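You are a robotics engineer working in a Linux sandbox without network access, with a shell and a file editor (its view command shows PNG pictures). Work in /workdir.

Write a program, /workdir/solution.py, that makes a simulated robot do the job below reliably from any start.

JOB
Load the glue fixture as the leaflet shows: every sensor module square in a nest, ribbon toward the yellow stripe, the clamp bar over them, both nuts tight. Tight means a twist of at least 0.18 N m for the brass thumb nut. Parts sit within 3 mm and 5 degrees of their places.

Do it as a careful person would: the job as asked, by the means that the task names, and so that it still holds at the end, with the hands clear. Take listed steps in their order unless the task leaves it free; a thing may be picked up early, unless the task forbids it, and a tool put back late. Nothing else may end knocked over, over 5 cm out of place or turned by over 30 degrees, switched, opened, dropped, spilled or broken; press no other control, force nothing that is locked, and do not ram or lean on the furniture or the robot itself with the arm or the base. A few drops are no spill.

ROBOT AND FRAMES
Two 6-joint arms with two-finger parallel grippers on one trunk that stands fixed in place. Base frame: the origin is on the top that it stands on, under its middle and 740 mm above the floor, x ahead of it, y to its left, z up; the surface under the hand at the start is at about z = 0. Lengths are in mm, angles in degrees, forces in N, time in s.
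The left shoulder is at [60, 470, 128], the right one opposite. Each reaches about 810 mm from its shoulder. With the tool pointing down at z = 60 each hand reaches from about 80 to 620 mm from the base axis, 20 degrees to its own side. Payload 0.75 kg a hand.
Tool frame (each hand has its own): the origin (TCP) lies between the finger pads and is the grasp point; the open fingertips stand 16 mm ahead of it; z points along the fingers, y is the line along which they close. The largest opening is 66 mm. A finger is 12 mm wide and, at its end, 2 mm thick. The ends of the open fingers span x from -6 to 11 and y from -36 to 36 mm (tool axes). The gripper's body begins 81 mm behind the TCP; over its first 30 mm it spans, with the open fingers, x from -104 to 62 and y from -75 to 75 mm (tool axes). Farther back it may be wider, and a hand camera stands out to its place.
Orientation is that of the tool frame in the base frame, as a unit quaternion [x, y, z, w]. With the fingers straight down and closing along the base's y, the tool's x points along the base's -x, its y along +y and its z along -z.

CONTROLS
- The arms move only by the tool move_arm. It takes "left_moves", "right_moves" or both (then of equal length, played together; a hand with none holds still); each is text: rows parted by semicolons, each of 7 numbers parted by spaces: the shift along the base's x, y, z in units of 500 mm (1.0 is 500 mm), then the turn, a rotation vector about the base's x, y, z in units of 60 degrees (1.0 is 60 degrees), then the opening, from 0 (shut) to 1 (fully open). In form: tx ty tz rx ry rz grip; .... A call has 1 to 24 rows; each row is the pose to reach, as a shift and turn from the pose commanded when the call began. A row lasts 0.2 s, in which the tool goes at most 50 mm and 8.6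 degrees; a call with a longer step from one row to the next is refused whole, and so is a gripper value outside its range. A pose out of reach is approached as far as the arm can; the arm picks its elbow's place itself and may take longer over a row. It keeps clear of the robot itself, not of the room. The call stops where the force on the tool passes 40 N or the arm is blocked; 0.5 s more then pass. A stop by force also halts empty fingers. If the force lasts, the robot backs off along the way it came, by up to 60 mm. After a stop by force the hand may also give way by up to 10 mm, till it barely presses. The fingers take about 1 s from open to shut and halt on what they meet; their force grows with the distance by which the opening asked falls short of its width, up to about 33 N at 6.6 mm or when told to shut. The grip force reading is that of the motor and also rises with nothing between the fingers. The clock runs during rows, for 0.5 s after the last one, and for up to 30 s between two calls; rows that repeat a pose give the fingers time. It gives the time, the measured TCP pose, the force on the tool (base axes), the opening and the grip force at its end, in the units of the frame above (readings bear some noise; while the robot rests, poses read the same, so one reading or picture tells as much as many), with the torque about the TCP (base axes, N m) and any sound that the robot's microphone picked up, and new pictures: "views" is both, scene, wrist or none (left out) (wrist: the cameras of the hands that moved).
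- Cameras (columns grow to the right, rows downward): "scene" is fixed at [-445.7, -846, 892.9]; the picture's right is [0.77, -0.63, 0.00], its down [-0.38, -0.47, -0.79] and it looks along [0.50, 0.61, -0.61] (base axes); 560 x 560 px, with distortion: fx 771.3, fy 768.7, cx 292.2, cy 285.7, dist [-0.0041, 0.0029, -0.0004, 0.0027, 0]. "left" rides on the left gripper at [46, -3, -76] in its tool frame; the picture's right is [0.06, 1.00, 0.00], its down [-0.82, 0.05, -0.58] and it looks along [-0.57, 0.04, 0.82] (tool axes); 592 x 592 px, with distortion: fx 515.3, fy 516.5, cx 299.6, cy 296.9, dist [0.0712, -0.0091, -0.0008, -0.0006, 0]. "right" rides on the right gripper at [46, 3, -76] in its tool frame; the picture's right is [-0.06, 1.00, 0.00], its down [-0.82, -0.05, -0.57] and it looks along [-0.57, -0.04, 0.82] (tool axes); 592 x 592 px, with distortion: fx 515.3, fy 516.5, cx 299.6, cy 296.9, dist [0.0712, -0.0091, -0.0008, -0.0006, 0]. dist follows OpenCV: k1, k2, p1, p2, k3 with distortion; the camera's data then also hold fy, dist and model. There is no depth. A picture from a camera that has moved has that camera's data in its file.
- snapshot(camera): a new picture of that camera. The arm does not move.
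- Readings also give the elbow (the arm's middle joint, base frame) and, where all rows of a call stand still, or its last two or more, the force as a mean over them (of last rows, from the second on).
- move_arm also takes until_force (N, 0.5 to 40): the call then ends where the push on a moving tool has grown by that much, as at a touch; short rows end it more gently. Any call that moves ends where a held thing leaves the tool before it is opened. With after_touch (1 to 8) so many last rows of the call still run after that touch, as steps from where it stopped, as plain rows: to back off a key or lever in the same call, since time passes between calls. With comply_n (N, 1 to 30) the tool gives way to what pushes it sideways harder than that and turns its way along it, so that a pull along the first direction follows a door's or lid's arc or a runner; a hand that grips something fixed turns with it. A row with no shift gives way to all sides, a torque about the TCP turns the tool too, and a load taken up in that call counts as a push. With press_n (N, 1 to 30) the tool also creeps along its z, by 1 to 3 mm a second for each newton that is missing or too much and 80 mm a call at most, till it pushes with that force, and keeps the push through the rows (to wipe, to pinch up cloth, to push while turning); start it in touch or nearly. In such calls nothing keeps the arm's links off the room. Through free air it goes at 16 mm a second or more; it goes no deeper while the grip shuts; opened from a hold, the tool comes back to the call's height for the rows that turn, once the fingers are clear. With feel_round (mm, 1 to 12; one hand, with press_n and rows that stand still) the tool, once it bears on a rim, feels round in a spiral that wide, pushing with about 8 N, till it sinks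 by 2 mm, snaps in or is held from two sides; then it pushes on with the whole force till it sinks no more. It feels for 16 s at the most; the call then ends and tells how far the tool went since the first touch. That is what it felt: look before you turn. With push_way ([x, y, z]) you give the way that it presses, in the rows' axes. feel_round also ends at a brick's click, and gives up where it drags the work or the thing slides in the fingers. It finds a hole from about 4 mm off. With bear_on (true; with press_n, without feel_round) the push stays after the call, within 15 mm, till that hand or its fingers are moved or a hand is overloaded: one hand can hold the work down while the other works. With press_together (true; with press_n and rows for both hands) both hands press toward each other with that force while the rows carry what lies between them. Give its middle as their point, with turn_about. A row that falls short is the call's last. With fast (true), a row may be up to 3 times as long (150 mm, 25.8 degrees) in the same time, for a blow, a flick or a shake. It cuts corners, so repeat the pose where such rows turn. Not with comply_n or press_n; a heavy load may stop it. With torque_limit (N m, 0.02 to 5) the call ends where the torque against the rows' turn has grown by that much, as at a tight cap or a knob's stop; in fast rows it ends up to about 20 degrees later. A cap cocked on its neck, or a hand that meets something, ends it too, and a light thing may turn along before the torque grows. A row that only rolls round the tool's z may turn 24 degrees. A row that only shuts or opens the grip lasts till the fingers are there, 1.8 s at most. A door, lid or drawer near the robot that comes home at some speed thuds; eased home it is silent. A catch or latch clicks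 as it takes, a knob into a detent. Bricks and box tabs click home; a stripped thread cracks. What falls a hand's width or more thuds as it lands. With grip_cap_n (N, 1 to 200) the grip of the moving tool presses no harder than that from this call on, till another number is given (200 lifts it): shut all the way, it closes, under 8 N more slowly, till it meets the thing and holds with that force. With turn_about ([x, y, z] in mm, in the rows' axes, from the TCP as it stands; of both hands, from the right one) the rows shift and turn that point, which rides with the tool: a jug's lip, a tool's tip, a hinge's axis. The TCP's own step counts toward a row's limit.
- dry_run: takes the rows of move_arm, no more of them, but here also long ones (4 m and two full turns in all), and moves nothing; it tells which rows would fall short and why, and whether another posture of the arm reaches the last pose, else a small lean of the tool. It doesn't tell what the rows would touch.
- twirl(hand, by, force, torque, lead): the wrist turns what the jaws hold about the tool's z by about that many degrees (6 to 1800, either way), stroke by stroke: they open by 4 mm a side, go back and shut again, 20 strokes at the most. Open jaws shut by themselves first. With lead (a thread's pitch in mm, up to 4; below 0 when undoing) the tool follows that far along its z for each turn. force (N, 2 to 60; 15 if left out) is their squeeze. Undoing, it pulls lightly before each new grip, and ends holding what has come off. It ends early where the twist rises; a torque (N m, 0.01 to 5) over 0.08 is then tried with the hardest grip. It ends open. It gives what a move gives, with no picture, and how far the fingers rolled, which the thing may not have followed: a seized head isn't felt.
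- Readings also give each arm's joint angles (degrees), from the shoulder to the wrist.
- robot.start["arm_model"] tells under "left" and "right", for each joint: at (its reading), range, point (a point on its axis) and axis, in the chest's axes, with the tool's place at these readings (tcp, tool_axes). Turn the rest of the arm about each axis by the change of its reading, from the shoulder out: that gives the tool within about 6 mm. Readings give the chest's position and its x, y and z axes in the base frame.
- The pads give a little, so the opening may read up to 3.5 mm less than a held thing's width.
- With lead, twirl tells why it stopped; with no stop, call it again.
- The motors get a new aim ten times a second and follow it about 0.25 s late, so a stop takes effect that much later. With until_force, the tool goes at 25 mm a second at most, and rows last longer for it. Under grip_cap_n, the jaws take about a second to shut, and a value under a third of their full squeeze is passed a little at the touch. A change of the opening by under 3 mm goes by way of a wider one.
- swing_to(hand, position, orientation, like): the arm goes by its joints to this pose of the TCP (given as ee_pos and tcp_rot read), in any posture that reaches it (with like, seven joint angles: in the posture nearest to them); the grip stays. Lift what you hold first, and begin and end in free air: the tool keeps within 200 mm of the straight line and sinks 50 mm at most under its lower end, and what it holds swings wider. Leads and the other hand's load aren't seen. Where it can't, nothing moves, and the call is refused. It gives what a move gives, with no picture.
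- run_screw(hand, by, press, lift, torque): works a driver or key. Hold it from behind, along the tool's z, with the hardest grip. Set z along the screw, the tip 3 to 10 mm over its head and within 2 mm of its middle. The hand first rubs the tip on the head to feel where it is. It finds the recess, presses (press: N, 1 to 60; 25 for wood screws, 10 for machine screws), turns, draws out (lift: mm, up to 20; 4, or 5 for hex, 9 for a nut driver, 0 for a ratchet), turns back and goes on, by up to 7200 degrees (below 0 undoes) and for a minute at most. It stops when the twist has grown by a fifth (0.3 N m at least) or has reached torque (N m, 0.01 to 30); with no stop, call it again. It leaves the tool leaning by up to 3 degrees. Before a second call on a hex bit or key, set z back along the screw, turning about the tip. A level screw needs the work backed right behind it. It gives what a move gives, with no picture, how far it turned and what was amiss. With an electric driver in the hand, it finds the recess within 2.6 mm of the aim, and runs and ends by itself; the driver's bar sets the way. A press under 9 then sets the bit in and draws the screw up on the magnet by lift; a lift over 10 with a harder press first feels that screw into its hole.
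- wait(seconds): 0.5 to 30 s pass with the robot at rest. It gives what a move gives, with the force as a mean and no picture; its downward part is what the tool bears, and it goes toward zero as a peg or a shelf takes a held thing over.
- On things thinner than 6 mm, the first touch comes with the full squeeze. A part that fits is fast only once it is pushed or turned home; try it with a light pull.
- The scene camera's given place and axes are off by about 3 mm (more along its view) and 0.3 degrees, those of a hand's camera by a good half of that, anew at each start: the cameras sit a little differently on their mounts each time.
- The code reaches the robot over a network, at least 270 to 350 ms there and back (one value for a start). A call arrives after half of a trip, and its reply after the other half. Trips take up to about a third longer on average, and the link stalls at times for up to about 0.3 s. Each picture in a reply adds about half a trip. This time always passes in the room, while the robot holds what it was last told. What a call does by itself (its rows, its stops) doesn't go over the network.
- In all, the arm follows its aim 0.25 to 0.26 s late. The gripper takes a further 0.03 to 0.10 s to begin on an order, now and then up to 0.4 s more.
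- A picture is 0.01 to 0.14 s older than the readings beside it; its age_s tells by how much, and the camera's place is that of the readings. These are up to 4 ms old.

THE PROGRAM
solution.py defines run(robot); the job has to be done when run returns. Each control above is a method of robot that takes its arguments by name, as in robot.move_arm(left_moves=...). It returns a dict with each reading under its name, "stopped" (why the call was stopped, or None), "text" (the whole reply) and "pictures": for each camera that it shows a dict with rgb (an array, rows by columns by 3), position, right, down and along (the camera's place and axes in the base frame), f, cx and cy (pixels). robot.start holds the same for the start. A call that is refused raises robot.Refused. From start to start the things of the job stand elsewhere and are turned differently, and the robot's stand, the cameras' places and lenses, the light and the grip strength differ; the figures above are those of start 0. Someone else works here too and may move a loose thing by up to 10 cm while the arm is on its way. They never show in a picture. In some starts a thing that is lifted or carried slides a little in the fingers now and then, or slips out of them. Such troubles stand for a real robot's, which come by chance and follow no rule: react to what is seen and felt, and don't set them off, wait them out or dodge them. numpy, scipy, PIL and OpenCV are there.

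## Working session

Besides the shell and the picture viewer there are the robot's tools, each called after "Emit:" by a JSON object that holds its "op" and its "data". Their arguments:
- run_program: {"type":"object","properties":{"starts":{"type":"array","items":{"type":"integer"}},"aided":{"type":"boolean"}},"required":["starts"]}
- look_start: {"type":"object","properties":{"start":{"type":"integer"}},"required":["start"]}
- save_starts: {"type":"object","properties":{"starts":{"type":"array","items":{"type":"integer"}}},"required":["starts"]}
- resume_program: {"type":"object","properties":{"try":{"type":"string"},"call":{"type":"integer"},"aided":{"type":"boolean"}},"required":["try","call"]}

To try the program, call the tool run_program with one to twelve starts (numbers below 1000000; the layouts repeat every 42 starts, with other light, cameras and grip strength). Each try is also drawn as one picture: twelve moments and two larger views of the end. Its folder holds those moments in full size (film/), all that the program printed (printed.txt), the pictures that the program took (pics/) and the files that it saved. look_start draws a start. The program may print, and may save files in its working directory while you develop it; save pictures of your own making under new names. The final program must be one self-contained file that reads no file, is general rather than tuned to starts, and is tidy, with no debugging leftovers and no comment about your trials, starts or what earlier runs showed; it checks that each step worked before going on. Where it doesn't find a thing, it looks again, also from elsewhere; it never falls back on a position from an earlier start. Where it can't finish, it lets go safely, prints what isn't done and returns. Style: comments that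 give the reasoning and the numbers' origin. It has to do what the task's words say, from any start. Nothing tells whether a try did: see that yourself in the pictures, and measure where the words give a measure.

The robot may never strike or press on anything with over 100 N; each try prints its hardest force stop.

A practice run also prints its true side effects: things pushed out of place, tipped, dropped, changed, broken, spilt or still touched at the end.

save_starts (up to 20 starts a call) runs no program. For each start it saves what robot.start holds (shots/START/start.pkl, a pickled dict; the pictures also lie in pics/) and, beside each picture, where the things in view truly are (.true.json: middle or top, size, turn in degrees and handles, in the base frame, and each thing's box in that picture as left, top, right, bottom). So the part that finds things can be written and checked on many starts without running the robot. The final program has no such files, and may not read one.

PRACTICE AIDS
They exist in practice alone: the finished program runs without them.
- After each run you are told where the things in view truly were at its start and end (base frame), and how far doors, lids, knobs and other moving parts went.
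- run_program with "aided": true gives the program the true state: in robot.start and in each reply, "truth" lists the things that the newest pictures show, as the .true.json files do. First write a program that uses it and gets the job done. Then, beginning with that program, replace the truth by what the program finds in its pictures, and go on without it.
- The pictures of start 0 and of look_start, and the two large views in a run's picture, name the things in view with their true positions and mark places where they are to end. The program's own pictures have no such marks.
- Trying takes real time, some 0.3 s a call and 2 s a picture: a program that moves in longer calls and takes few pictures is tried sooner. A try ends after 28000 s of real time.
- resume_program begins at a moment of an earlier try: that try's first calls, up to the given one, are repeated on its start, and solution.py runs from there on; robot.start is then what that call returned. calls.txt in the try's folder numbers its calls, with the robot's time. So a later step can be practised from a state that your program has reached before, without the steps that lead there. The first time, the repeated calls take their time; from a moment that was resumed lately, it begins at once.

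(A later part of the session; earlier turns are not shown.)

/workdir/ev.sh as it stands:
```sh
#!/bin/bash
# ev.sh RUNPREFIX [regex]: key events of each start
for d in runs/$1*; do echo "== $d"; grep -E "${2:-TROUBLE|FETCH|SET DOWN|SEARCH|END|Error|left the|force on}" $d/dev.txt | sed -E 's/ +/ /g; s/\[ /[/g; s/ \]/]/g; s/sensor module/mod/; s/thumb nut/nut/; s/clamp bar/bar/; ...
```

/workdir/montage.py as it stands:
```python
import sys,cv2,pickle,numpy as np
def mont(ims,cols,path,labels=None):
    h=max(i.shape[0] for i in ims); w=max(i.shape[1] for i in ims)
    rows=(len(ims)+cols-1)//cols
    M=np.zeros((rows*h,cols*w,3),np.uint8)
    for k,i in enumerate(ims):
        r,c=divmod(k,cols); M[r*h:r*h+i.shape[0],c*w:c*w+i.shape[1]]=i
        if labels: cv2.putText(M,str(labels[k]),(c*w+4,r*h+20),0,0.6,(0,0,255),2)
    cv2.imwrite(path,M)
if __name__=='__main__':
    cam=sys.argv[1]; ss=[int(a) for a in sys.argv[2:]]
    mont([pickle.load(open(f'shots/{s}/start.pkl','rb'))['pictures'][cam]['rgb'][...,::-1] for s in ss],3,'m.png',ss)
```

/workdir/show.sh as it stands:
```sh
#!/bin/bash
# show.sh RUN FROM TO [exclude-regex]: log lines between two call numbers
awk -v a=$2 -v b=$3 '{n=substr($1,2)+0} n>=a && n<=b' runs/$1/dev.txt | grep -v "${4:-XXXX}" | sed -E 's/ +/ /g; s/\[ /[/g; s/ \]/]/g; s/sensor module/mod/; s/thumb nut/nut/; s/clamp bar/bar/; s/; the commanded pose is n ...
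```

```bash
cd /workdir && cat src/80_job.py src/90_run.py devwrap.py lib.py
```

```text
# ---------------------------------------------------------------- the job
# Where the parts belong, in the fixture's frame, in the leaflet's order.
SLOTS = {MODULE: [flat(0, y, NEST_FLOOR) for y in NEST_YS], BAR: [flat(0, 0, COLLAR_TOP)],
         NUT: [flat(0, y, COLLAR_TOP + BAR_THICK) for y in STUD_YS]}
# Bearings and radii from which a hand looks straight down on its half of the bench, high over the leaflet.
SWEEPS = [((80, 300), (45, 330), (10, 300), (-25, 250)), ((100, 230), (62, 380), (60, 210), (27, 380), (10, 210), (-45, 230))]


class Job(Worker):
    def sweep(self, places):
        views = []
        for arm in self.arms:
            arm.opening = FULL_OPENING
            for bearing, radius in places:
                arm.follow([around_shoulder(arm, bearing, radius, 400, -165, 36)])
                views.append(arm.look())
            self.park(arm)
        return views

    def survey(self):
        scene, views = self.scene, []
        for arm in self.arms:
            arm.follow([around_shoulder(arm, arm.joints[0], 360, 310, -arm.joints[5], 0)])
        for places in SWEEPS:
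            if scene.fixture is None:
                views += self.sweep(places)
                scene.find_fixture(views)
        if scene.fixture is None:
            raise Trouble("the fixture is nowhere to be seen")
        scene.find_bystanders(views)
        # Two sights with the wrist turned either way tell its offsets from those of the arm.
        for arm in self.arms:
            for roll in (-150, 0):
                self.travel(arm, self.planner.viewpoint(arm, scene.fixture.place, 330, roll)[1])
                views.append(arm.look())
                scene.find_fixture(views[-1:])
        scene.find_bystanders(views)
        for kind in SLOTS:
            for view in views:
                scene.detect(view, kind)

    def look_at(self, point, distance):
        """A view of a point from above by the hand that gets there most easily, or None."""
        options = [(*self.planner.viewpoint(arm, point, distance, 0), arm) for arm in self.arms]
        cost, T, arm = min(options, key=lambda option: option[0])
        if np.isfinite(cost):
            arm.opening = FULL_OPENING
            self.travel(arm, T)
            return self.look(arm)

    def search(self, kind):
        """Looks for missing parts: from above where they were last known to be, and then over the whole bench."""
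        scene = self.scene
        while scene.lost:
            point = scene.lost.pop() * (1, 1, 0)
            view = len(scene.all(kind)) < len(SLOTS[kind]) and self.look_at(point, 330)
            if view:
                scene.detect(view, kind)
        for places in SWEEPS:
            if not scene.loose(kind):
                for arm in self.arms:
                    self.park(arm)
                for view in self.sweep(places):
                    scene.detect(view, kind)
        if not scene.loose(kind):
            raise Trouble(f"a {kind.name} is nowhere to be seen")

    def open_slots(self, kind):
        F = self.scene.fixture.T
        return [slot for slot in SLOTS[kind] if not any(thing.placed for thing in self.scene.at(kind, F @ slot))]

    def choose(self, kind):
        """The next part and its slot. Parts keep their order from left to right, which makes the shortest ways."""
        slots, F = self.open_slots(kind), self.scene.fixture.T
        parts = sorted(self.scene.loose(kind), key=lambda part: -part.count)[:len(slots)]
        for part in parts:
            if kind is NUT and self.scene.on_stud(part.T):
                return part, min(slots, key=lambda slot: norm((F @ slot)[:3, 3] - part.place))
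        parts.sort(key=lambda part: -part.place[1])
        slots.sort(key=lambda slot: -(F @ slot)[1, 3])
        # A part that lies askew on the fixture is in the way of the others.
        return max(zip(parts, slots), key=lambda pair: (self.scene.on_fixture(pair[0].place), -abs(pair[0].place[1])))

    def advance(self, kind):
        """Brings one part to its slot, or to a spot on the way there. What fails is tried another way next time."""
        part, slot = self.choose(kind)
        cost, arm, grasp, spot = self.planner.transfer(part, self.scene.fixture.T @ slot)
        if not np.isfinite(cost):
            return self.fetch(part)
        self.planner.failures.append((arm, part.T @ grasp.T))
        if kind is NUT and self.scene.on_stud(part.T):
            self.approach(arm, part, grasp)
            self.take(arm, part, grasp.width, grasp.width)
            if not self.takes_thread(arm):
                raise Trouble("the thumb nut lay loose on its stud")
            return self.tighten(arm, self.release(arm), slot, part.T @ grasp.T)
        self.pick(arm, part, grasp)
        target, turn = self.scene.fixture.T @ slot if spot is None else spot, np.eye(4)
        if kind is NUT:  # it is round, so the hand may arrive turned any way
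            alike = [other for other in GRASPS[NUT] if other.lean == grasp.lean]
            turn = min(alike, key=lambda other: self.planner.access(arm, part, target, other)).T @ inv(grasp.T)
        self.planner.failures[-1] = (arm, target @ turn @ grasp.T)
        if spot is not None:
            self.set_down(arm, spot @ turn)
        elif kind is NUT:
            self.tighten(arm, self.start_nut(arm, slot @ turn), slot, target @ turn @ grasp.T)
        else:
            self.insert(arm, slot, *{MODULE: (RIM_TOP - NEST_FLOOR, 1.0), BAR: (STUD_TOP - COLLAR_TOP, 0.6)}[kind])
            self.verify(self.let_go(arm), slot, self.look(arm))
        self.planner.failures.pop()

    def tighten(self, arm, nut, slot, tool):
        nut.T = self.scene.fixture.T @ moved(slot, z=2)
        self.run_down(arm, nut, slot)
        self.travel(arm, raised(tool))
        # The twist has shown that it is down, so only a clear sight of it standing too high counts against that.
        nut.placed = self.seated(nut, slot, self.look(arm)) is not False
        if not nut.placed:
            raise Trouble("the thumb nut is tight but not down")

    def seated(self, part, slot, view):
        """Whether the view shows the part in its slot, well within the 3 mm and 5 degrees asked; None if it can't tell."""
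        goal = self.scene.fixture.T @ slot
        seen = self.scene.measure(view, part.kind, [goal], (5, 5, 5, 8, 8, 8), [part], 2)
        if view.located and convincing(part.kind, seen):
            sideways, above = misfit(part.kind, view.camera @ seen.T, goal)
            part.T = goal if sideways < 2.5 and above < 2 else view.camera @ seen.T
            return part.T is goal

    def verify(self, part, slot, view):
        """Marks a part as placed if this view, or else one from elsewhere, shows it seated."""
        if not (view and self.seated(part, slot, view)):
            view = self.look_at(part.place, 90 + part.kind.radius * 2)
            if not (view and self.seated(part, slot, view)):
                part.placed = False
                raise Trouble(f"the {part.kind.name} is not seated")
        part.placed = True

    def review(self, kind):
        """Checks the placed parts once more before they are covered, since one may have been shifted meanwhile."""
        view = self.look_at(self.scene.fixture.place, 290)
        for slot in SLOTS[kind]:
            for part in self.scene.at(kind, self.scene.fixture.T @ slot):
                if part.placed:
                    self.verify(part, slot, view)

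    def recover(self):
        """Gets both hands empty and up after a step has failed."""
        for arm in self.arms:
            if arm.load:
                arm.hold()  # fingers that have lost their load take a moment to shut
            if arm.load and arm.width < 12:
                self.scene.lost.append(tips_of(arm.tool))
                arm.load = None
            if arm.load:
                self.put_aside(arm)
            elif arm.opening == 0:
                arm.set_opening(arm.width + 12)
            self.rise(arm)

    def complete(self, kind):
        """Fills the slots of one kind. Setting down on the way and every mishap cost a round each."""
        for _ in range(3 * len(SLOTS[kind]) + 8):
            try:
                self.recover()
                if not self.open_slots(kind):
                    return self.review(kind) if kind is MODULE else None
                self.search(kind)
                self.advance(kind)
            except Trouble as trouble:
                print("Trying anew:", trouble)
        raise Trouble(f"a {kind.name} is not in its place")

    def withdraw(self):
        """Ends with both hands empty, open and clear of the work, as far as that can be had."""
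        for step in (self.recover, self.recover, *(functools.partial(self.park, arm) for arm in self.arms)):
            try:
                step()
            except Trouble as trouble:
                print("While withdrawing:", trouble)


def run(robot):
    job, todo = Job(robot), list(SLOTS)
    try:
        job.survey()
        while todo:
            job.complete(todo[0])
            todo.pop(0)
    except Trouble as trouble:
        print(f"Stopped, since {trouble}. Not done:", ", ".join(kind.name for kind in todo))
    job.withdraw()


# ======== development only
import pickle, time, traceback
np.set_printoptions(precision=1, suppress=True, linewidth=200)
DEV = dict(truth=[], n=0, t=0, views=[], F=None, log=open('dev.txt', 'w'))
def say(*a): print('[%d %.0fs]' % (DEV['n'], DEV['t']), *a, file=DEV['log'], flush=True)
def six(T): return np.r_[T[:3, 3], turn_of(T)]
class Spy:
    def __init__(s, robot): s.robot, s.start, s.Refused = robot, robot.start, robot.Refused
    def __getattr__(s, name):
        f = getattr(s.robot, name)
        def call(**k):
            DEV['n'] += 1
            r = f(**k)
            DEV['t'] = r.get('time_s', DEV['t'])
            if r.get('pictures'): DEV['truth'] = r.get('truth', []); DEV['pic'] = r['pictures']
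            DEV['r'] = r
            if name == 'move_arm':
                h = 'left' if 'left_moves' in k else 'right'
                DEV.setdefault('calls', []).append((DEV['n'], h, np.array([x.split() for x in k[h + '_moves'].split(';')], float), r['time_s'], r[h + '_joint angles'], r[h + '_ee_pos'], r['stopped'], r[h + '_wrist_force']))
            if r.get('stopped'): say(name, 'stopped:', r.get('stopped'))
            return r
        return call
def true_near(kind, p):
    names = {MODULE: ('sensor module', 13.5, 0), BAR: ('clamp bar', 4, 90), NUT: ('brass thumb nut', 7.5, 0)}
    n, h, dy = names[kind]
    c = [(norm(np.array(t['centre']) - p), t) for t in DEV['truth'] if t['name'] == n]
    if not c or DEV['F'] is None: return ''
    t = min(c, key=lambda x: x[0])[1]
    return 'true %s yaw %d tilt %d' % (np.array(t['centre']) - (*DEV['F'], h), wrap(t['yaw'] + dy), t['tilt'])
def wrap_method(cls, name, after=None, before=None):
    f = getattr(cls, name)
    def g(s, *a, **k):
        if before: before(s, *a, **k)
        r = f(s, *a, **k)
        if after: after(s, r, *a, **k)
        return r
    setattr(cls, name, g)
def _measure(s, r, view, kind, guesses, spread, leave_out=(), rough=6.0):
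    if not DEV.get('loud') or r.count < 12 or (DEV.get('detecting') and r.share < .6): return
    T = view.camera @ r.T
    if kind is FIXTURE:
        if r.count > 30: say('      fixture %.2f/%d' % (r.share, r.count), six(inv(guesses[0]) @ T))
    else: say('      %s %.2f/%d moved' % (kind.name, r.share, r.count), six(inv(guesses[0]) @ T), 'at', six(inv(s.fixture.T) @ T), true_near(kind, T[:3, 3]))
wrap_method(Scene, 'measure', _measure)
wrap_method(Scene, 'detect', lambda *a, **k: DEV.update(detecting=0), lambda *a, **k: DEV.update(detecting=1))
def _look(s, r):
    job = DEV['job']
    DEV['views'].append(dict(n=DEV['n'], hand=s.name, pic={k: v for k, v in DEV['pic'][s.name].items()}, mount=s.mount, read=s.read, bench=s.bench, width=s.width,
        offsets=s.offsets, load=s.load and (s.load.kind.name, s.load.T), things=[(t.kind.name, t.T, t.placed) for t in job.scene.things], truth=DEV['truth']))
wrap_method(Arm, 'look', _look)
wrap_method(Arm, 'settle', lambda s, r, T: say('    settled', difference(T, s.tool)))
wrap_method(Arm, 'move', lambda s, r, T, **k: (k.get('touching') or k.get('pace',1)<.2) and say('    pushed' if k.get('touching') else '    slow', difference(T, s.tool)))
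wrap_method(Arm, 'nudge', None, lambda s, T, touching=False: say('    nudge from', difference(T, s.tool)))
wrap_method(Arm, 'set_opening', lambda s, r, o, *f: say('    opening', round(o), '->', s.width))
wrap_method(Worker, 'off_slot', lambda s, r, arm, slot: say('    off_slot', np.array(r), 'rel', six(inv(s.scene.fixture.T @ slot) @ arm.tool @ arm.load.T), 'tips', apply(inv(arm.load.T), (TIP_X, 0, TIP_Z))))
wrap_method(Worker, 'pick', None, lambda s, arm, part, g: say('PICK', arm.name, part.kind.name, six(part.T), 'lean', g.lean, 'width', g.width))
wrap_method(Worker, 'set_down', None, lambda s, arm, T: say('SET DOWN', six(T)))
wrap_method(Worker, 'insert', None, lambda s, arm, slot, *a: say('INSERT', six(slot), 'q', arm.joints))
wrap_method(Worker, 'start_nut', None, lambda s, arm, slot, *a: say('SCREW', six(slot)))
wrap_method(Worker, 'takes_thread', lambda s, r, arm: say('  THREAD', r, tipsF(arm)))
wrap_method(Job, 'search', None, lambda s, kind: (s.scene.lost or not s.scene.loose(kind)) and say('SEARCH', s.scene.lost))
wrap_method(Worker, 'put_aside', None, lambda s, arm: say('PUT ASIDE'))
def tipsF(arm): return apply(inv(DEV['job'].scene.fixture.T) @ arm.tool, (0, 0, TIP_Z))
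def _roll(s, r, angle, step=20, **k):
    m = np.array(DEV['r'][s.name + '_moment'])
    say('    roll %d' % angle, k.get('torque_limit', ''), r, 'twist %.1f' % s.twist, 'M %.2f' % (m @ s.tool[:3, 2]), 'tips', tipsF(s), 'tilt %.1f' % tilt_of(s.tool @ DOWN), 'w', s.width, 'lag', turn_of(inv(forward(s.side, s.read)) @ s.facing), 'F', DEV['r'][s.name + '_wrist_force'])
wrap_method(Arm, 'roll', _roll)
_print = print
def print(*a, **k):
    if 'file' not in k: say('TROUBLE', *a)
    _print(*a, **k)
def _survey(s, r):
    DEV['loud'] = True
    for t in s.scene.things[1:]: say('  ', t.kind.name, six(t.T), t.count)
    say('offsets', s.arms[0].offsets, s.arms[1].offsets)
wrap_method(Job, 'survey', _survey)
def state_of(job):
    return dict(n=DEV['n'], F=DEV['F'], things=[(t.kind.name, t.T, t.count, t.placed) for t in job.scene.things], cov=job.scene.calibration.covariance,
                arms=[dict({k: getattr(a, k) for k in ('facing', 'offsets', 'lead', 'push', 'opening', 'bench', 'mount')}, load=a.load and (a.load.kind.name, a.load.T)) for a in job.arms])
def checkpoint(job, *a): DEV.setdefault('states', {})[DEV['n']] = state_of(job)
wrap_method(Job, 'advance', None, checkpoint)
wrap_method(Worker, 'start_nut', None, checkpoint)
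RESUME = None
def restore(robot):
    K = {k.name: k for k in (FIXTURE, MODULE, BAR, NUT, TRAY, LEAFLET, STAND)}
    st = RESUME; DEV['n'] = st['n']; DEV['F'] = st['F']; DEV['loud'] = True
    robot.start = dict(robot.wait(seconds=0.5)); robot.start['pictures'] = {h: robot.snapshot(camera=h)['pictures'][h] for h in ('left', 'right')}
    if st['F'] is None: DEV['F'] = None
    job = DEV['job'] = Job(robot); S = job.scene; S.things = []
    for n, T, c, p in st['things']:
        S.things.append(Thing(K[n], T, c)); S.things[-1].placed = p
    S.fixture = S.all(FIXTURE)[0]; S.calibration = Calibration(job.arms, S.fixture); S.calibration.covariance = st['cov']
    for a, d in zip(job.arms, st['arms']):
        a.__dict__.update(d); a.load = d['load'] and Thing(K[d['load'][0]], d['load'][1])
    return job
_init = Job.__init__
def _job_init(s, robot): DEV['job'] = s; _init(s, robot)
Job.__init__ = _job_init
_run = run
def dev_main(robot):
    if not RESUME: return _run(robot)
    job = restore(robot)
    for kind in SLOTS:
        if job.open_slots(kind): job.complete(kind)
    job.withdraw()
wrap_method(Worker, 'fetch', None, lambda s, part: say('FETCH', part.kind.name, six(part.T)))
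wrap_method(Job, 'review', None, lambda s, kind: say('REVIEW'))
wrap_method(Job, 'seated', lambda s, r, part, slot, view: say('  SEATED', r, part.kind.name))
wrap_method(Job, 'withdraw', lambda s, r: say('END', [(t.kind.name[-3:], bool(t.placed)) for t in s.scene.things if t.kind in SLOTS], 'real %.0f s' % (time.time() - T0), 'cpu %.0f' % time.process_time()))
T0 = time.time()
def run(robot):
    m = [t['centre'] for t in robot.start.get('truth', []) if t['name'] == 'sensor module' and t['centre'][2] > 25]
    if m: DEV['F'] = round((m[0][0] - 10) / 50) * 50 + 10, round((m[0][1] + 30) / 50) * 50
    try: dev_main(Spy(robot))
    except Exception: say(traceback.format_exc()); print(traceback.format_exc()[-600:])
    for v in DEV['views']: v['pic']['rgb'] = cv2.imencode('.png', np.asarray(v['pic']['rgb']))[1]
    pickle.dump(dict(views=DEV['views'], states=DEV.get('states'), calls=DEV.get('calls'), start={k: v for k, v in robot.start.items() if k != 'pictures'}), open('log.pkl', 'wb'))
import glob,pickle,json,sys,time
for _f in sorted(glob.glob('/workdir/src/[1-8]*.py')): exec(compile(open(_f).read(),_f,'exec'))
from montage import mont
from dev import start,truth,zoom
np.set_printoptions(precision=2,suppress=True,linewidth=160)
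def draw(pic,things,k=2,crop=None,others=(),img=None):
    im=cv2.resize(pic.rgb[...,::-1],None,fx=k,fy=k,interpolation=cv2.INTER_CUBIC) if img is None else img
    for n,(sh,T) in enumerate(things):
        l=Outline(pic,sh,T,[t for j,t in enumerate(things) if j!=n]+list(others),spacing=2.5)
        if not len(l): continue
        o,w=l.search(pic,2)
        for p,oo,ww in zip(l.pixels,o,w):
            c=(0,255,0) if ww>.25 and abs(oo)<1.5 else (0,0,255)
            cv2.circle(im,(int((p[0]+.5)*k*16-8),int((p[1]+.5)*k*16-8)),14,c,-1,cv2.LINE_AA,4)
    if crop is not None:
        x,y,r=crop; im=cv2.getRectSubPix(im,(int(2*r*k),int(2*r*k)),(x*k,y*k))
    return im
def load(run): return pickle.load(open(glob.glob(f'/workdir/runs/{run}*/log.pkl')[0],'rb'))
def six(T): return np.r_[T[:3,3],turn_of(T)]
def read(r,h):
    T=np.eye(4); T[:3,:3]=Rotation.from_quat(r[h+'_tcp_rot']).as_matrix(); T[:3,3]=r[h+'_ee_pos']; return T
def calibrate(make,d,free,views,rounds=(8,6,4,3,3,2),sd=3.0,spread=(30,30,30,10,10,10)):
    """views: dicts with pic,T,others,(arg). make(d,arg)->Shape"""
    d=dict(d); d0=dict(d)
    for reach in rounds:
        H=np.eye(len(free))/sd**2; g=np.array([(d0[k]-d[k])/sd**2 for k in free]); tot=0; cache={}
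        for v in views:
            arg=v.get('arg')
            if arg not in cache:
                pieces=make(d,arg); sh=Shape(pieces)
                C=sh.corners; dC=[(np.vstack([p for _,p in make({**d,k:d[k]+.01},arg)])-C)/.01 for k in free]
                own=np.concatenate([[k]*len(p) for k,(_,p) in enumerate(pieces)])
                cache[arg]=sh,C,np.array(dC),own
            sh,C,dC,own=cache[arg]; pic=v['pic']; sp=v.get('spread',spread)
            f=fit(pic,sh,v['T'],v.get('others',()),prior=v.get('prior'),spread=sp,reaches=(reach,reach)); T=v['T']=f.T; v['share']=f.share
            l=Outline(pic,sh,T,v.get('others',()))
            if len(l)<12: continue
            o,w=l.search(pic,reach); w=w/(1+(o/max(.5*reach,1))**2)**2/1.5**2
            e=sh.edges; a,b=e[:,:3],e[:,3:6]; ab=b-a
            s=np.clip(((l.points[:,None]-a)*ab).sum(2)/(ab**2).sum(1),0,1)
            dist=np.linalg.norm(a+s[...,None]*ab-l.points[:,None],axis=2)+1e3*(e[:,14][None]!=l.piece[:,None])
            ie=dist.argmin(1); s=s[np.arange(len(ie)),ie]
            ia=(np.linalg.norm(a[ie][:,None]-C,axis=2)+1e3*(own[None]!=l.piece[:,None])).argmin(1)
            ib=(np.linalg.norm(b[ie][:,None]-C,axis=2)+1e3*(own[None]!=l.piece[:,None])).argmin(1)
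            ac=lambda U,P:(pic.project(apply(U,P))*l.normal).sum(1)
            now=ac(T,l.points)
            Jp=np.stack([ac(T@pose(x[:3],x[3:]),l.points)-now for x in .01*np.eye(6)],1)/.01
            Jd=np.stack([ac(T,l.points+.01*(c[ia]*(1-s[:,None])+c[ib]*s[:,None]))-now for c in dC],1)/.01
            pull=np.diag(1/np.square(np.array(sp,float))); aw=six(inv(v['prior'])@T) if v.get('prior') is not None else np.zeros(6)
            A=Jp.T@(Jp*w[:,None])+pull; B=Jp.T@(Jd*w[:,None]); Ai=np.linalg.inv(A)
            H+=Jd.T@(Jd*w[:,None])-B.T@Ai@B; g+=Jd.T@(w*o)-B.T@Ai@(Jp.T@(w*o)-pull@aw)
        st=np.linalg.solve(H,g)
        for k,x in zip(free,st): d[k]+=x
        print('reach',reach,'share',np.mean([v['share'] for v in views]).round(3),'step',np.abs(st).max().round(2))
    print(', '.join('%s=%.2f(%.2f)'%(k,d[k],s) for k,s in zip(free,np.sqrt(np.diag(np.linalg.inv(H))))))
    return d
class FakeArm:
    def __init__(s,v):
        s.name=v['hand']; s.side=1 if s.name=='left' else -1; s.mount=v['mount']; s.given_mount=v['given']; s.offsets=np.zeros(6); s.width=v['width']; s.bench=np.array(COLOURS['table'],float)
def views_of(path):
    D=pickle.load(open(path,'rb')); arms={}; V=[]
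    for v in D['views']:
        a=arms.setdefault(v['hand'],FakeArm(v)); a.width=v['width']; a.read=v['read']; V.append(View(a,v['pic']))
    return D,arms,V
PAL=np.array([(255,255,255),(128,0,128),(0,220,255),(255,80,0),(0,110,0)],np.float32)
def kinds_img(k): return np.clip(k@PAL,0,255).astype(np.uint8)
def tpose(t):
    n=t['name']; c=np.array(t['centre'],float)
    if n=='sensor module': return MODULE,flat(c[0],c[1],c[2]-13.5,t['yaw'])
    if n=='clamp bar': return BAR,flat(c[0],c[1],c[2]-4,t['yaw']+90)
    if n=='brass thumb nut': return NUT,flat(c[0],c[1],c[2]-7.5,0)
    if n=='leaflet': return LEAFLET,flat(c[0],c[1],0,t['yaw']+90)@flat(-96.5,0)
    return TRAY,flat(c[0],c[1],0,t['yaw']+90)
KINDS={k.name:k for k in (FIXTURE,MODULE,BAR,NUT,TRAY,LEAFLET,STAND)}
_L={}
def log(run):
    if run not in _L: _L[run]=pickle.load(open(glob.glob(f'/workdir/runs/{run}/log.pkl')[0],'rb'))
    return _L[run]
def moment(run,n):
    """view and scene as they were at call n"""
    v=[v for v in log(run)['views'] if v['n']<=n][-1]; a=FakeArm({'given':None,**v}); a.offsets=v['offsets']
    pic=dict(v['pic']); pic['rgb']=cv2.imdecode(pic['rgb'],1)
    a.read=v['read'] if 'read' in v else inverse(a.side,Picture(pic).pose@inv(v['given']))
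    a.tool=forward(a.side,a.read+a.offsets); a.joints=a.read+a.offsets; a.bench=v.get('bench',a.bench)
    a.load=v['load'] and Thing(KINDS[v['load'][0]],v['load'][1])
    S=Scene([a,FakeArm({'given':None,**v})]); S.things=[]
    for k,T,p in v['things']: S.things.append(Thing(KINDS[k],T)); S.things[-1].placed=p
    S.fixture=(S.all(FIXTURE)+[None])[0]; V=View(a,pic); V.truth=v['truth']; V.n=v['n']
    return V,S
def bright(im,g=.6): return (255*(im/255.)**g).astype(np.uint8)
def overlay(V,S,thing,T,k=1.5,leave=None):
    pic=V.hues() if thing.kind in (NUT,BAR) else V
    im=bright(cv2.resize(V.rgb[...,::-1],None,fx=k,fy=k,interpolation=cv2.INTER_CUBIC))
    return draw(pic,[(thing.kind.shape,T)],k=k,others=S.behind(V,leave or [thing]),img=im)
def scatter(x,y,c=None,title='',size=(380,270)):
    x,y=np.asarray(x,float),np.asarray(y,float); w,h=size; im=np.full((h,w,3),255,np.uint8)
    x0,x1,y0,y1=x.min(),x.max()+1e-6,*np.percentile(y,[.5,99.5]); y0,y1=y0-.1*(y1-y0),y1+.1*(y1-y0)+1e-6
    for v in np.linspace(y0,y1,6)[1:-1]:
        r=int(h-(v-y0)/(y1-y0)*h); cv2.line(im,(0,r),(w,r),(225,)*3); cv2.putText(im,'%.2f'%v,(0,r),0,.38,(0,0,0))
    for k in range(len(x)): cv2.circle(im,(int(35+(x[k]-x0)/(x1-x0)*(w-40)),int(h-(y[k]-y0)/(y1-y0)*h)),2,c[k] if c is not None else (0,0,0),-1)
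    cv2.putText(im,'%s x %.0f..%.0f'%(title,x0,x1),(30,12),0,.42,(0,0,0)); cv2.rectangle(im,(0,0),(w-1,h-1),(0,0,0)); return im
def series(run,hand,nmax=1e9):
    L=log(run); side=1 if hand=='left' else -1
    q=np.delete(L['start'][hand+'_joint angles'],2); C=DOWN.copy(); C[:3,3]=L['start'][hand+'_ee_pos']
    out=[]; prev=q
    for n,h,rows,t,j,p,st,F in L['calls']:
        if h!=hand: continue
        if n>nmax or st: break
        d=rows[-1,:6]*np.repeat((500,60),3); C=pose(C[:3,3]+d[:3],d[3:])@pose(turn=turn_of(C))
        q=np.delete(j,2); q=q+np.linalg.pinv(jacobian(side,q)[:3])@(p-forward(side,q)[:3,3])
        out.append((n,inverse(side,C),q,q-prev,len(rows),t,C,F)); prev=q
    return out
```

```bash
cd /workdir && N=20 ./ev.sh 021
```

```text
== runs/021_start1
[653 1414s] END [('ule', True), ('ule', True), ('ule', True), ('ule', True), ('bar', True), ('nut', True), ('nut', True)] real 1767 s cpu 21
== runs/021_start22
[372 859s] TROUBLE the nut is not where it was
[372 859s] SEARCH [array([373.2, -314.5, -2.4])]
[547 1250s] END [('ule', True), ('ule', True), ('ule', True), ('ule', True), ('bar', True), ('nut', True), ('nut', True)] real 1566 s cpu 21
== runs/021_start30
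[201 460s] TROUBLE there is no room to grip the bar that way
[248 541s] TROUBLE the nut is not where it was
[248 541s] SEARCH [array([346.5, -11.2, -4.6])]
[251 554s] TROUBLE the nut is not where it was
[251 554s] SEARCH [array([340.5, -12.8, -1.8])]
[510 1174s] END [('ule', True), ('ule', True), ('ule', True), ('ule', True), ('bar', True), ('nut', True), ('nut', True)] real 1535 s cpu 21
== runs/021_start36
[210 448s] move_arm stopped: stopped in row 8 (left hand): the held thing left the tool
[210 448s] TROUBLE the left arm was stopped (stopped in row 8 (left hand): the held thing left the tool)
[212 450s] SEARCH [array([237.1, 63.9, 73.5])]
[263 612s] TROUBLE a bar is nowhere to be seen
[263 612s] SEARCH []
[311 789s] TROUBLE a bar is nowhere to be seen
[311 789s] SEARCH []
[359 965s] TROUBLE a bar is nowhere to be seen
[359 965s] SEARCH []
[407 1141s] TROUBLE a bar is nowhere to be seen
[407 1141s] SEARCH []
[455 1317s] TROUBLE a bar is nowhere to be seen
[455 1317s] SEARCH []
[503 1494s] TROUBLE a bar is nowhere to be seen
[503 1494s] SEARCH []
[551 1669s] TROUBLE a bar is nowhere to be seen
[551 1669s] SEARCH []
[599 1845s] TROUBLE a bar is nowhere to be seen
[599 1845s] SEARCH []
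[647 2021s] TROUBLE a bar is nowhere to be seen
== runs/021_start6
[210 489s] TROUBLE there is no room to grip the bar that way
[270 602s] SET DOWN [120. -30. 0. 0. 0. 0.6]
[308 692s] move_arm stopped: stopped in row 7 (left hand): the force on the tool passed its limit at 40 N (the readings are from after the s
[308 692s] TROUBLE the left arm was stopped (stopped in row 7 (left hand): the force on the tool passed its limit at 40 N (the readings are 
[309 694s] SET DOWN [90. 120. 0. 0. 0. 0.6]
[574 1320s] END [('ule', True), ('ule', True), ('ule', True), ('ule', True), ('bar', True), ('nut', True), ('nut', True)] real 1747 s cpu 24
== runs/021_start9
[197 476s] TROUBLE the bar is not where it was
[198 481s] SEARCH [array([280.2, -412.9, 0.3])]
[648 1401s] END [('ule', True), ('ule', True), ('ule', True), ('ule', True), ('bar', True), ('nut', True), ('nut', True)] real 1815 s cpu 23
```

```bash
cd /workdir && for s in 1 9 22 30 6; do echo == $s; grep -E "roll (1[0-4]|[0-9]) 0\.2|roll .* 0.08 True|SCREW|THREAD" runs/021_start$s/dev.txt | sed -E 's/ +/ /g; s/\[ /[/g' | cut -c1-150; done
```

```text
== 1
[266 584s] SCREW [0. 118. 36. 0. 0. 90.]
[291 639s] THREAD True [0.7 116.3 42.8]
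[347 796s] roll 320 0.08 True twist -62.1 M 0.20 tips [-0.4 117.2 39.4] tilt 1.0 w 24.5 lag [0. 0. 0.] F [2.2, -0.7, 4.6]
[353 807s] roll 14 0.27 False twist -50.5 M -0.26 tips [-0.1 117.2 41.7] tilt 0.9 w 24.2 lag [0.5 -0.8 2.8] F [-1.7, -0.1, -0.2]
[365 830s] roll 14 0.26363636363636367 False twist -37.1 M -0.24 tips [0.2 117.1 42.7] tilt 1.1 w 25.0 lag [-0.1 -0.5 2.8] F [-0.6, -0.5, -0.2]
[371 840s] roll 14 0.25727272727272726 False twist -22.2 M -0.10 tips [0.4 116.9 42.2] tilt 1.3 w 24.8 lag [-0.5 -0.7 1.9] F [-0.1, -1.4, 0.0]
[380 855s] roll 14 0.2509090909090909 False twist -8.4 M -0.29 tips [-0.8 117.4 41.9] tilt 1.9 w 24.5 lag [-0.8 -0.6 2.9] F [-1.0, -2.3, 1.1]
[391 874s] roll 321 0.08 True twist -160.2 M 0.07 tips [-0.1 115.7 42.3] tilt 0.4 w 24.4 lag [-0. -0. 0.] F [-0.4, -0.3, -0.4]
[404 896s] roll 14 0.24454545454545457 False twist -148.2 M -0.21 tips [-0.5 117.6 42.9] tilt 0.8 w 24.9 lag [0.7 0.8 2.3] F [0.3, -1.9, 0.3]
[412 911s] roll 14 0.2381818181818182 False twist -134.0 M -0.08 tips [-0.3 118. 42. ] tilt 0.2 w 24.2 lag [0.7 0.3 1.7] F [-1.6, 1.8, -0.2]
[418 920s] roll 14 0.23181818181818184 True twist -129.4 M 0.09 tips [-0.4 117.1 42.5] tilt 0.3 w 24.3 lag [0. -0. -0.] F [0.6, -0.8, 1.9]
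[431 942s] roll 14 0.22545454545454546 True twist -125.6 M 0.11 tips [-0.4 117.9 41.7] tilt 0.3 w 24.7 lag [-0. 0. -0.] F [0.6, -1.1, 1.4]
[453 993s] SCREW [0. -118. 36. 0. 0. 90.]
[478 1047s] THREAD True [-0.1 -118. 45.9]
[546 1219s] roll 320 0.08 True twist -91.5 M 0.15 tips [-0.4 -117.5 41.4] tilt 0.2 w 25.0 lag [0. 0. 0.] F [-0.9, -1.2, -0.4]
[552 1229s] roll 14 0.27 False twist -79.2 M -0.14 tips [1.9 -119.3 43.9] tilt 0.6 w 24.4 lag [1.3 -0.6 2. ] F [1.9, 0.7, -0.5]
[562 1248s] roll 14 0.26363636363636367 False twist -66.0 M -0.27 tips [-0.4 -117.5 41. ] tilt 0.8 w 24.2 lag [-0.3 -0.5 2.9] F [0.8, 1.8, 0.3]
[570 1263s] roll 14 0.25727272727272726 False twist -51.4 M -0.34 tips [0.8 -119.5 41.1] tilt 1.6 w 24.9 lag [0.1 -1.3 3.1] F [-0.1, -0.5, 7.0]
[579 1281s] roll 14 0.2509090909090909 False twist -38.2 M -0.13 tips [-0.1 -118.4 40.5] tilt 0.7 w 24.3 lag [-0.4 -0.9 2.2] F [-0.1, 0.2, 0.1]
[588 1297s] roll 322 0.08 True twist -157.1 M 0.14 tips [0.5 -117. 42.8] tilt 2.2 w 24.6 lag [0. 0. 0.] F [-1.4, -1.7, -0.2]
[596 1311s] roll 14 0.24454545454545457 True twist -150.7 M -0.02 tips [-0.3 -117.2 41.8] tilt 0.5 w 24.3 lag [0. -0. -0.] F [0.3, -2.6, 0.4]
[608 1331s] roll 14 0.2381818181818182 False twist -138.0 M -0.15 tips [-2. -118. 43.2] tilt 0.4 w 25.1 lag [0.4 0.3 1.4] F [2.1, 2.5, 0.4]
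[615 1344s] roll 14 0.23181818181818184 False twist -123.6 M -0.17 tips [1.9 -117.3 43.3] tilt 1.6 w 24.2 lag [0.7 -0. 1.5] F [2.2, 4.6, -0.4]
[626 1365s] roll 14 0.22545454545454546 False twist -111.4 M -0.25 tips [2.3 -117.7 42.2] tilt 0.3 w 24.7 lag [0.5 -0.6 1.8] F [-0.2, -2.2, -0.1]
[635 1378s] roll 320 0.08 True twist -154.3 M 0.22 tips [-0.7 -117.6 41.3] tilt 1.0 w 24.4 lag [0. -0. -0.] F [-1.3, -0.8, 0.7]
[647 1397s] roll 14 0.21909090909090911 True twist -151.0 M -0.02 tips [-0.6 -117.4 45.4] tilt 1.2 w 24.2 lag [0. -0. -0.] F [-0.4, -2.5, 0.6]
== 9
[272 623s] SCREW [0. 118. 36. 0. 0. -60.]
[302 692s] THREAD True [-0.7 123.8 44.3]
[369 865s] roll 319 0.08 True twist -62.4 M 0.09 tips [0.7 117.7 41.8] tilt 1.2 w 24.3 lag [0. 0. -0.] F [0.4, -0.2, 0.4]
[379 884s] roll 14 0.27 False twist -50.7 M -0.18 tips [-0.2 118.5 42.5] tilt 1.2 w 24.5 lag [0.3 -0.4 2.2] F [1.7, 6.9, -0.7]
[391 906s] roll 14 0.26363636363636367 False twist -37.3 M -0.29 tips [1. 116.8 42.5] tilt 1.4 w 24.8 lag [0.1 -0.8 2.6] F [1.7, 0.7, -0.1]
[401 924s] roll 14 0.25727272727272726 False twist -22.5 M -0.17 tips [0.2 117. 41.2] tilt 0.5 w 25.2 lag [-0.6 -0.8 1.7] F [-0.3, -2.7, 0.0]
[408 938s] roll 14 0.2509090909090909 True twist -9.9 M 0.01 tips [0.2 118.5 42. ] tilt 0.8 w 24.4 lag [-0. -0. -0.] F [0.9, 5.0, 3.0]
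[420 962s] roll 320 0.08 True twist -159.3 M 0.17 tips [-0.4 117.9 43.8] tilt 0.1 w 24.3 lag [-0. 0. 0.] F [1.0, 4.8, 1.3]
[432 982s] roll 14 0.24454545454545457 True twist -157.7 M 0.08 tips [0.1 118.1 41.6] tilt 0.4 w 24.4 lag [-0. 0. -0.] F [0.5, 6.8, 3.0]
[484 1041s] SCREW [0. -118. 36. 0. 0. 90.]
[506 1091s] THREAD True [-1. -117. 44.]
[581 1274s] roll 318 0.08 True twist -61.8 M 0.06 tips [-0.7 -117.9 41. ] tilt 2.0 w 24.7 lag [-0. -0. 0.] F [-1.5, 1.5, 2.2]
[590 1291s] roll 14 0.27 False twist -52.3 M -0.33 tips [0.1 -118.6 41.4] tilt 0.6 w 24.5 lag [0.1 -0.5 2.8] F [0.4, -1.1, 4.8]
[597 1304s] roll 14 0.26363636363636367 False twist -38.0 M -0.18 tips [-0.6 -118.1 41.7] tilt 0.6 w 24.8 lag [-0.2 -0.4 1.7] F [-1.2, -3.5, 0.2]
[603 1316s] roll 14 0.25727272727272726 False twist -24.7 M -0.28 tips [-0.5 -117.8 42.1] tilt 0.9 w 24.2 lag [-0.3 -0.5 2.7] F [-2.2, -2.9, -0.1]
[609 1328s] roll 14 0.2509090909090909 False twist -9.6 M -0.17 tips [-0.6 -117.1 39.6] tilt 1.3 w 25.2 lag [-0.7 -0.7 2.1] F [0.5, 1.1, 0.0]
[618 1344s] roll 322 0.08 True twist -158.0 M 0.35 tips [0.9 -116.6 40.1] tilt 0.2 w 24.5 lag [-0. -0. 0.] F [1.1, 3.7, 0.6]
[625 1358s] roll 14 0.24454545454545457 False twist -146.7 M -0.22 tips [-1.2 -117.9 43.1] tilt 0.7 w 24.2 lag [0.4 0.3 4.2] F [-0.1, -1.3, -0.3]
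[632 1370s] roll 14 0.2381818181818182 True twist -142.3 M 0.04 tips [-0.1 -117.5 42.5] tilt 0.9 w 24.6 lag [-0. -0. -0.] F [0.5, 0.1, 0.6]
[642 1386s] roll 14 0.23181818181818184 True twist -140.3 M 0.01 tips [0. -117.3 42. ] tilt 1.2 w 24.3 lag [0. -0. 0.] F [0.5, 0.7, 0.6]
== 22
[243 547s] SCREW [0. 118. 36. 0. 0. 180.]
[263 596s] THREAD True [3.2 113.5 44.4]
[331 780s] roll 320 0.08 True twist 73.0 M 0.19 tips [-0.1 118.8 41.2] tilt 0.3 w 24.5 lag [0. 0. -0.] F [0.5, -1.2, 0.1]
[337 790s] roll 14 0.27 True twist 77.4 M 0.09 tips [-0.6 118.1 42.7] tilt 0.4 w 24.6 lag [0. 0. -0.] F [1.1, -1.5, 1.4]
[348 810s] roll 14 0.26363636363636367 False twist 90.9 M -0.10 tips [2.4 119.5 41.7] tilt 0.6 w 24.4 lag [-0.3 0.2 1.5] F [2.6, -3.2, -0.4]
[357 826s] roll 14 0.25727272727272726 False twist 103.7 M -0.13 tips [-0.5 118. 40.9] tilt 0.2 w 24.3 lag [-0.4 0.6 1.9] F [-2.6, 4.4, -0.5]
[364 838s] roll 14 0.2509090909090909 True twist 110.7 M 0.07 tips [0.5 118.3 41.2] tilt 0.2 w 24.3 lag [-0. -0. -0.] F [0.2, -1.8, 0.4]
[384 884s] SCREW [0. -118. 36. 0. 0. 90.]
[408 936s] THREAD True [-0.1 -118. 44.9]
[471 1107s] roll 318 0.08 True twist -81.2 M 0.11 tips [0.1 -118. 40.3] tilt 0.2 w 24.8 lag [-0. 0. 0.] F [-0.2, -1.1, 0.9]
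[479 1121s] roll 14 0.27 False twist -69.1 M -0.12 tips [-0.8 -117. 43.7] tilt 0.3 w 24.4 lag [0.3 -0.3 2.1] F [0.4, 0.4, -1.1]
[492 1146s] roll 14 0.26363636363636367 False twist -55.5 M -0.32 tips [0.1 -117.9 41.9] tilt 0.8 w 24.3 lag [-0.3 -0.6 3.2] F [1.5, 1.2, 0.1]
[498 1156s] roll 14 0.25727272727272726 True twist -47.6 M 0.08 tips [0.4 -118.4 42. ] tilt 1.2 w 24.5 lag [0. 0. -0.] F [-0.7, -1.3, 0.9]
[509 1176s] roll 14 0.2509090909090909 False twist -35.5 M -0.30 tips [0.6 -120.8 41.9] tilt 1.5 w 24.3 lag [-0.1 -0.6 2.4] F [0.7, -1.0, 0.3]
[520 1195s] roll 320 0.08 True twist -157.8 M 0.23 tips [-1. -118.3 42.2] tilt 0.4 w 24.8 lag [0. -0. 0.] F [-0.7, 0.2, -0.8]
[533 1218s] roll 14 0.24454545454545457 False twist -146.4 M -0.13 tips [-1.6 -118.8 43.1] tilt 0.5 w 24.5 lag [0.5 0.4 3.1] F [-0.6, 0.1, -0.4]
[541 1234s] roll 14 0.2381818181818182 True twist -139.8 M 0.09 tips [-0. -117.4 41.7] tilt 0.0 w 24.6 lag [0. 0. -0.] F [-0.8, -0.3, 0.2]
== 30
[267 593s] SCREW [0. 118. 36. 0. 0. 120.]
[283 635s] THREAD True [4.5 113.2 46.2]
[354 811s] roll 318 0.08 True twist 96.6 M 0.26 tips [-0.1 118.2 41.3] tilt 0.6 w 24.3 lag [0. 0. -0.] F [2.0, 0.4, -0.2]
[363 827s] roll 14 0.27 True twist 100.1 M 0.06 tips [-0.4 118.2 45.6] tilt 0.4 w 24.2 lag [0. 0. -0.] F [-1.5, 0.1, -0.2]
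[373 845s] roll 14 0.26363636363636367 True twist 103.2 M 0.06 tips [0.3 118.3 41. ] tilt 0.6 w 24.2 lag [0. -0. -0.] F [1.0, -0.7, 0.2]
[392 890s] SCREW [0. -118. 36. 0. 0. 90.]
[422 955s] THREAD True [-0.4 -117.7 43.8]
[481 1119s] roll 320 0.08 True twist -83.0 M 0.16 tips [-1.2 -116.4 40.8] tilt 0.1 w 24.5 lag [0. 0. -0.] F [-0.1, 0.5, 1.2]
[488 1133s] roll 14 0.27 False twist -70.9 M -0.25 tips [0.7 -118.7 43.5] tilt 1.2 w 24.4 lag [0.8 -0.7 3.4] F [0.5, 0.5, -0.2]
[499 1152s] roll 14 0.26363636363636367 True twist -68.2 M 0.10 tips [0.4 -118.2 41.6] tilt 0.3 w 24.1 lag [0. 0. -0.] F [0.3, 0.1, -0.2]
[504 1161s] roll 14 0.25727272727272726 True twist -62.1 M 0.02 tips [0.2 -118.3 42.7] tilt 0.7 w 24.4 lag [0. 0. -0.] F [0.1, 0.2, 0.6]
== 6
[295 663s] SCREW [0. 118. 36. -0. -0. -90.]
[334 746s] SCREW [0. 118. 36. 0. 0. -60.]
[349 781s] THREAD True [-2.4 120. 45.3]
[420 974s] roll 322 0.08 True twist -76.3 M 0.05 tips [0.5 118.2 39.8] tilt 1.6 w 24.5 lag [0. 0. 0.] F [-1.1, 1.4, -0.5]
[430 992s] roll 14 0.27 True twist -66.9 M 0.08 tips [0.4 118.1 40.7] tilt 0.5 w 24.5 lag [-0. -0. -0.] F [0.6, -0.4, 0.1]
[435 999s] roll 14 0.26363636363636367 True twist -66.1 M 0.08 tips [0.4 118.2 41.9] tilt 0.8 w 24.7 lag [-0. 0. -0.] F [0.9, 0.4, 0.7]
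[453 1039s] SCREW [0. -118. 36. 0. 0. 90.]
[471 1079s] THREAD True [-0.1 -117.1 45.3]
[535 1247s] roll 319 0.08 True twist -96.8 M 0.16 tips [-1.2 -117. 41.5] tilt 0.3 w 24.5 lag [-0. -0. -0.] F [-0.1, 0.5, 0.0]
[545 1266s] roll 14 0.27 False twist -85.4 M -0.29 tips [0.7 -118.2 41.2] tilt 0.6 w 24.9 lag [0.3 -0.3 3. ] F [1.2, 0.9, 0.1]
[551 1277s] roll 14 0.26363636363636367 False twist -71.1 M -0.18 tips [-0.1 -117.6 42. ] tilt 0.8 w 24.1 lag [0.1 -0.6 2.5] F [0.0, 0.0, -0.5]
[558 1290s] roll 14 0.25727272727272726 True twist -64.9 M 0.08 tips [0.6 -118.5 42.7] tilt 1.2 w 24.3 lag [-0. -0. 0.] F [-0.1, 0.0, 1.0]
[568 1307s] roll 14 0.2509090909090909 True twist -61.3 M 0.05 tips [0. -117.8 41.3] tilt 1.3 w 23.9 lag [-0. 0. 0.] F [-0.4, -0.9, 0.1]
```

```bash
cd /workdir && ls runs/021_start36 runs/021_start36/film; cat runs/021_start6/printed.txt; ./show.sh 021_start6 270 312 "settled|nudge"
```

```text
runs/021_start36:
calls.txt
dev.txt
film
film.png
log.pkl
pics
printed.txt
solution.py

runs/021_start36/film:
00_0s.png
01_48s.png
02_161s.png
03_227s.png
04_319s.png
05_446s.png
06_726s.png
07_1020s.png
08_1264s.png
09_1529s.png
10_1891s.png
11_2198s.png
Trying anew: there is no room to grip the clamp bar that way
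Trying anew: the left arm was stopped (stopped in row 7 (left hand): the force on the tool passed its limit at 40 N (the readings are from after the stop); the commanded pose is now the measured one)
[270 602s] nut 1.06/126 moved [0.5 -0. -0.8 0.5 1.2 -0.] at [108.7 -151.6 11.8 0.5 1.3 -0.6] true [109. -152. 11.5] yaw -146 tilt 1
[270 602s] SET DOWN [120. -30. 0. 0. 0. 0.6]
[273 609s] nut 1.02/127 moved [-0.1 0.1 0.1 0.5 0.2 -0.] at [-95.3 -31.4 63.1 0.5 0.2 0.3] true [-95. -33. 62.5] yaw -135 tilt 1
[273 609s] fixture 0.81/88 [0.6 0.9 0.7 -0.2 -1.9 -0.]
[275 613s] nut 1.10/127 moved [0.1 -0.1 -0.2 -0.5 -0.2 -0.] at [-94.6 -31.6 14.4 -0.3 -0.2 -0.1] true [-95. -33. 14.5] yaw -135 tilt 1
[275 613s] fixture 0.87/141 [1.1 0.3 -0. -0.9 -1.4 -0.6]
[276 617s] slow [0. 0.2 0.6 0.1 0.1 -0.1]
[277 619s] pushed [0.2 -0.1 -0.2 0.1 0.1 -0.]
[278 620s] pushed [0.1 -0.2 -3.2 0. 0.1 -0.1]
[280 623s] opening 36 -> 36.3
[282 626s] fixture 0.77/160 [1.8 0.8 0.1 -0.3 -2.5 -0.2]
[282 626s] nut 1.00/127 moved [0.2 -0.8 0.2 -0.2 2. -0.] at [-94.7 -33.1 0.5 -0.2 2. 0.1] true [-95. -34. 0.5] yaw -135 tilt 0
[282 626s] nut 1.00/127 moved [0. -0. -0. -0.1 -0. -0.] at [-94.6 -33.1 0.4 -0.3 1.9 0.1] true [-95. -34. 0.5] yaw -135 tilt 0
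[283 632s] PICK left nut [120.1 -30.7 0.4 0. 0. 0.7] lean 0 width 25.5
[286 644s] fixture 0.79/225 [2.5 -0.3 0.2 0.5 -2.1 0.5]
[286 644s] nut 0.96/75 moved [0.2 -0.9 -2.1 -0.1 -0.1 -0.] at [-93.9 -34. -1.6 -0.1 -0.1 0.1] true [-95. -34. 0.5] yaw -135 tilt 0
[286 644s] nut 0.96/75 moved [0. -0. -0.1 -0.1 -0. -0.] at [-93.9 -34. -1.7 -0.1 -0.1 0.1] true [-95. -34. 0.5] yaw -135 tilt 0
[288 648s] fixture 0.81/201 [1.8 0.6 0.3 1.3 -1.8 1.2]
[288 648s] nut 1.03/127 moved [-0.8 0.1 2.2 0.2 1.8 -0.] at [-94.6 -33.8 0.5 0.2 1.8 0.] true [-95. -34. 0.5] yaw -135 tilt 0
[288 648s] nut 1.04/127 moved [-0. 0. 0. 0. 0.1 -0.] at [-94.7 -33.8 0.5 0.2 1.9 0.] true [-95. -34. 0.5] yaw -135 tilt 0
[289 654s] slow [-0.4 -0.1 0.9 -0.2 -0.1 -0.1]
[290 656s] slow [0.2 -0.3 -0.5 -0.2 -0.1 -0.1]
[291 657s] slow [0. 0.8 -0.1 0.1 0. 0.]
[291 657s] nudge from [0.2 0.5 -0.4 -0.1 -0.1 -0.1]
[292 659s] settled [-0.1 0.2 -0.2 -0.2 0.2 -0.1]
[293 660s] opening 0 -> 24.0
[295 663s] nut 1.24/127 moved [0.6 0. -0.4 0.1 1.1 -0.] at [-94.1 -33.8 11.6 0.3 1.2 0.1] true [-95. -34. 11.5] yaw -135 tilt 0
[295 663s] fixture 0.86/131 [1.5 0.2 -0.1 0.1 -1.1 0.2]
[295 663s] SCREW [0. 118. 36. -0. -0. -90.]
[298 672s] nut 1.36/127 moved [-0.2 0.1 0.2 0.4 0.5 -0.] at [-0.7 118. 66.7 0.5 0.4 -90.1] true [-1. 119. 65.5] yaw 135 tilt 0
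[298 672s] fixture 0.95/331 [0.4 -1. 0.9 0.1 0.8 0.2]
[298 672s] off_slot [1.3 29.9] rel [-1. -0.9 29.9 0.3 0.5 -0.4] tips [-3.1 -0.1 3.3]
[300 676s] nut 1.37/127 moved [0.1 -0. -0.1 -0. -0.2 -0.] at [0.8 118.1 56.8 -0.1 0. -89.8] true [0. 118. 56.5] yaw 135 tilt 1
[300 676s] fixture 0.96/340 [0.3 0.1 -0.2 0.2 0.9 0.]
[300 676s] off_slot [0.5 20.8] rel [-0.1 0.5 20.8 0.1 -0.1 0.1] tips [-3.2 -0.1 3.3]
[301 679s] slow [0. -0.5 0.2 0.4 0.1 -0.]
[302 681s] slow [-0.5 0.5 -0.2 0. 0. -0.]
[302 681s] nudge from [-0.5 -0. -0.5 0.4 0.2 -0.]
[306 688s] settled [-0.3 0.1 -0.8 0.4 -0. -0.]
[307 689s] nut 1.40/127 moved [-0.2 0.1 0.2 0.2 0.3 -0.] at [0.3 117.9 47.6 0. -0.3 -90.] true [0. 117. 46.5] yaw 135 tilt 1
[307 689s] fixture 0.95/315 [0.4 0. 0.4 0. 0.9 0.]
[307 689s] off_slot [0.1 11.3] rel [0.1 0. 11.3 0.3 -0.2 -0.] tips [-3. -0.1 3.2]
[308 692s] move_arm stopped: stopped in row 7 (left hand): the force on the tool passed its limit at 40 N (the readings are from after the stop)
[308 692s] TROUBLE Trying anew: the left arm was stopped (stopped in row 7 (left hand): the force on the tool passed its limit at 40 N (the readings a
[309 694s] PUT ASIDE
[309 694s] SET DOWN [90. 120. 0. 0. 0. 0.6]
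[312 701s] nut 1.12/127 moved [-0.5 -0.2 -0.8 -0.8 0.9 0.] at [-123.1 115.9 62.9 -1. 0.5 0.] true [-122. 116. 63.5] yaw -134 tilt 1
[312 701s] fixture 0.86/104 [-2. 0.2 1.3 -0.4 -0.6 -0.2]
```

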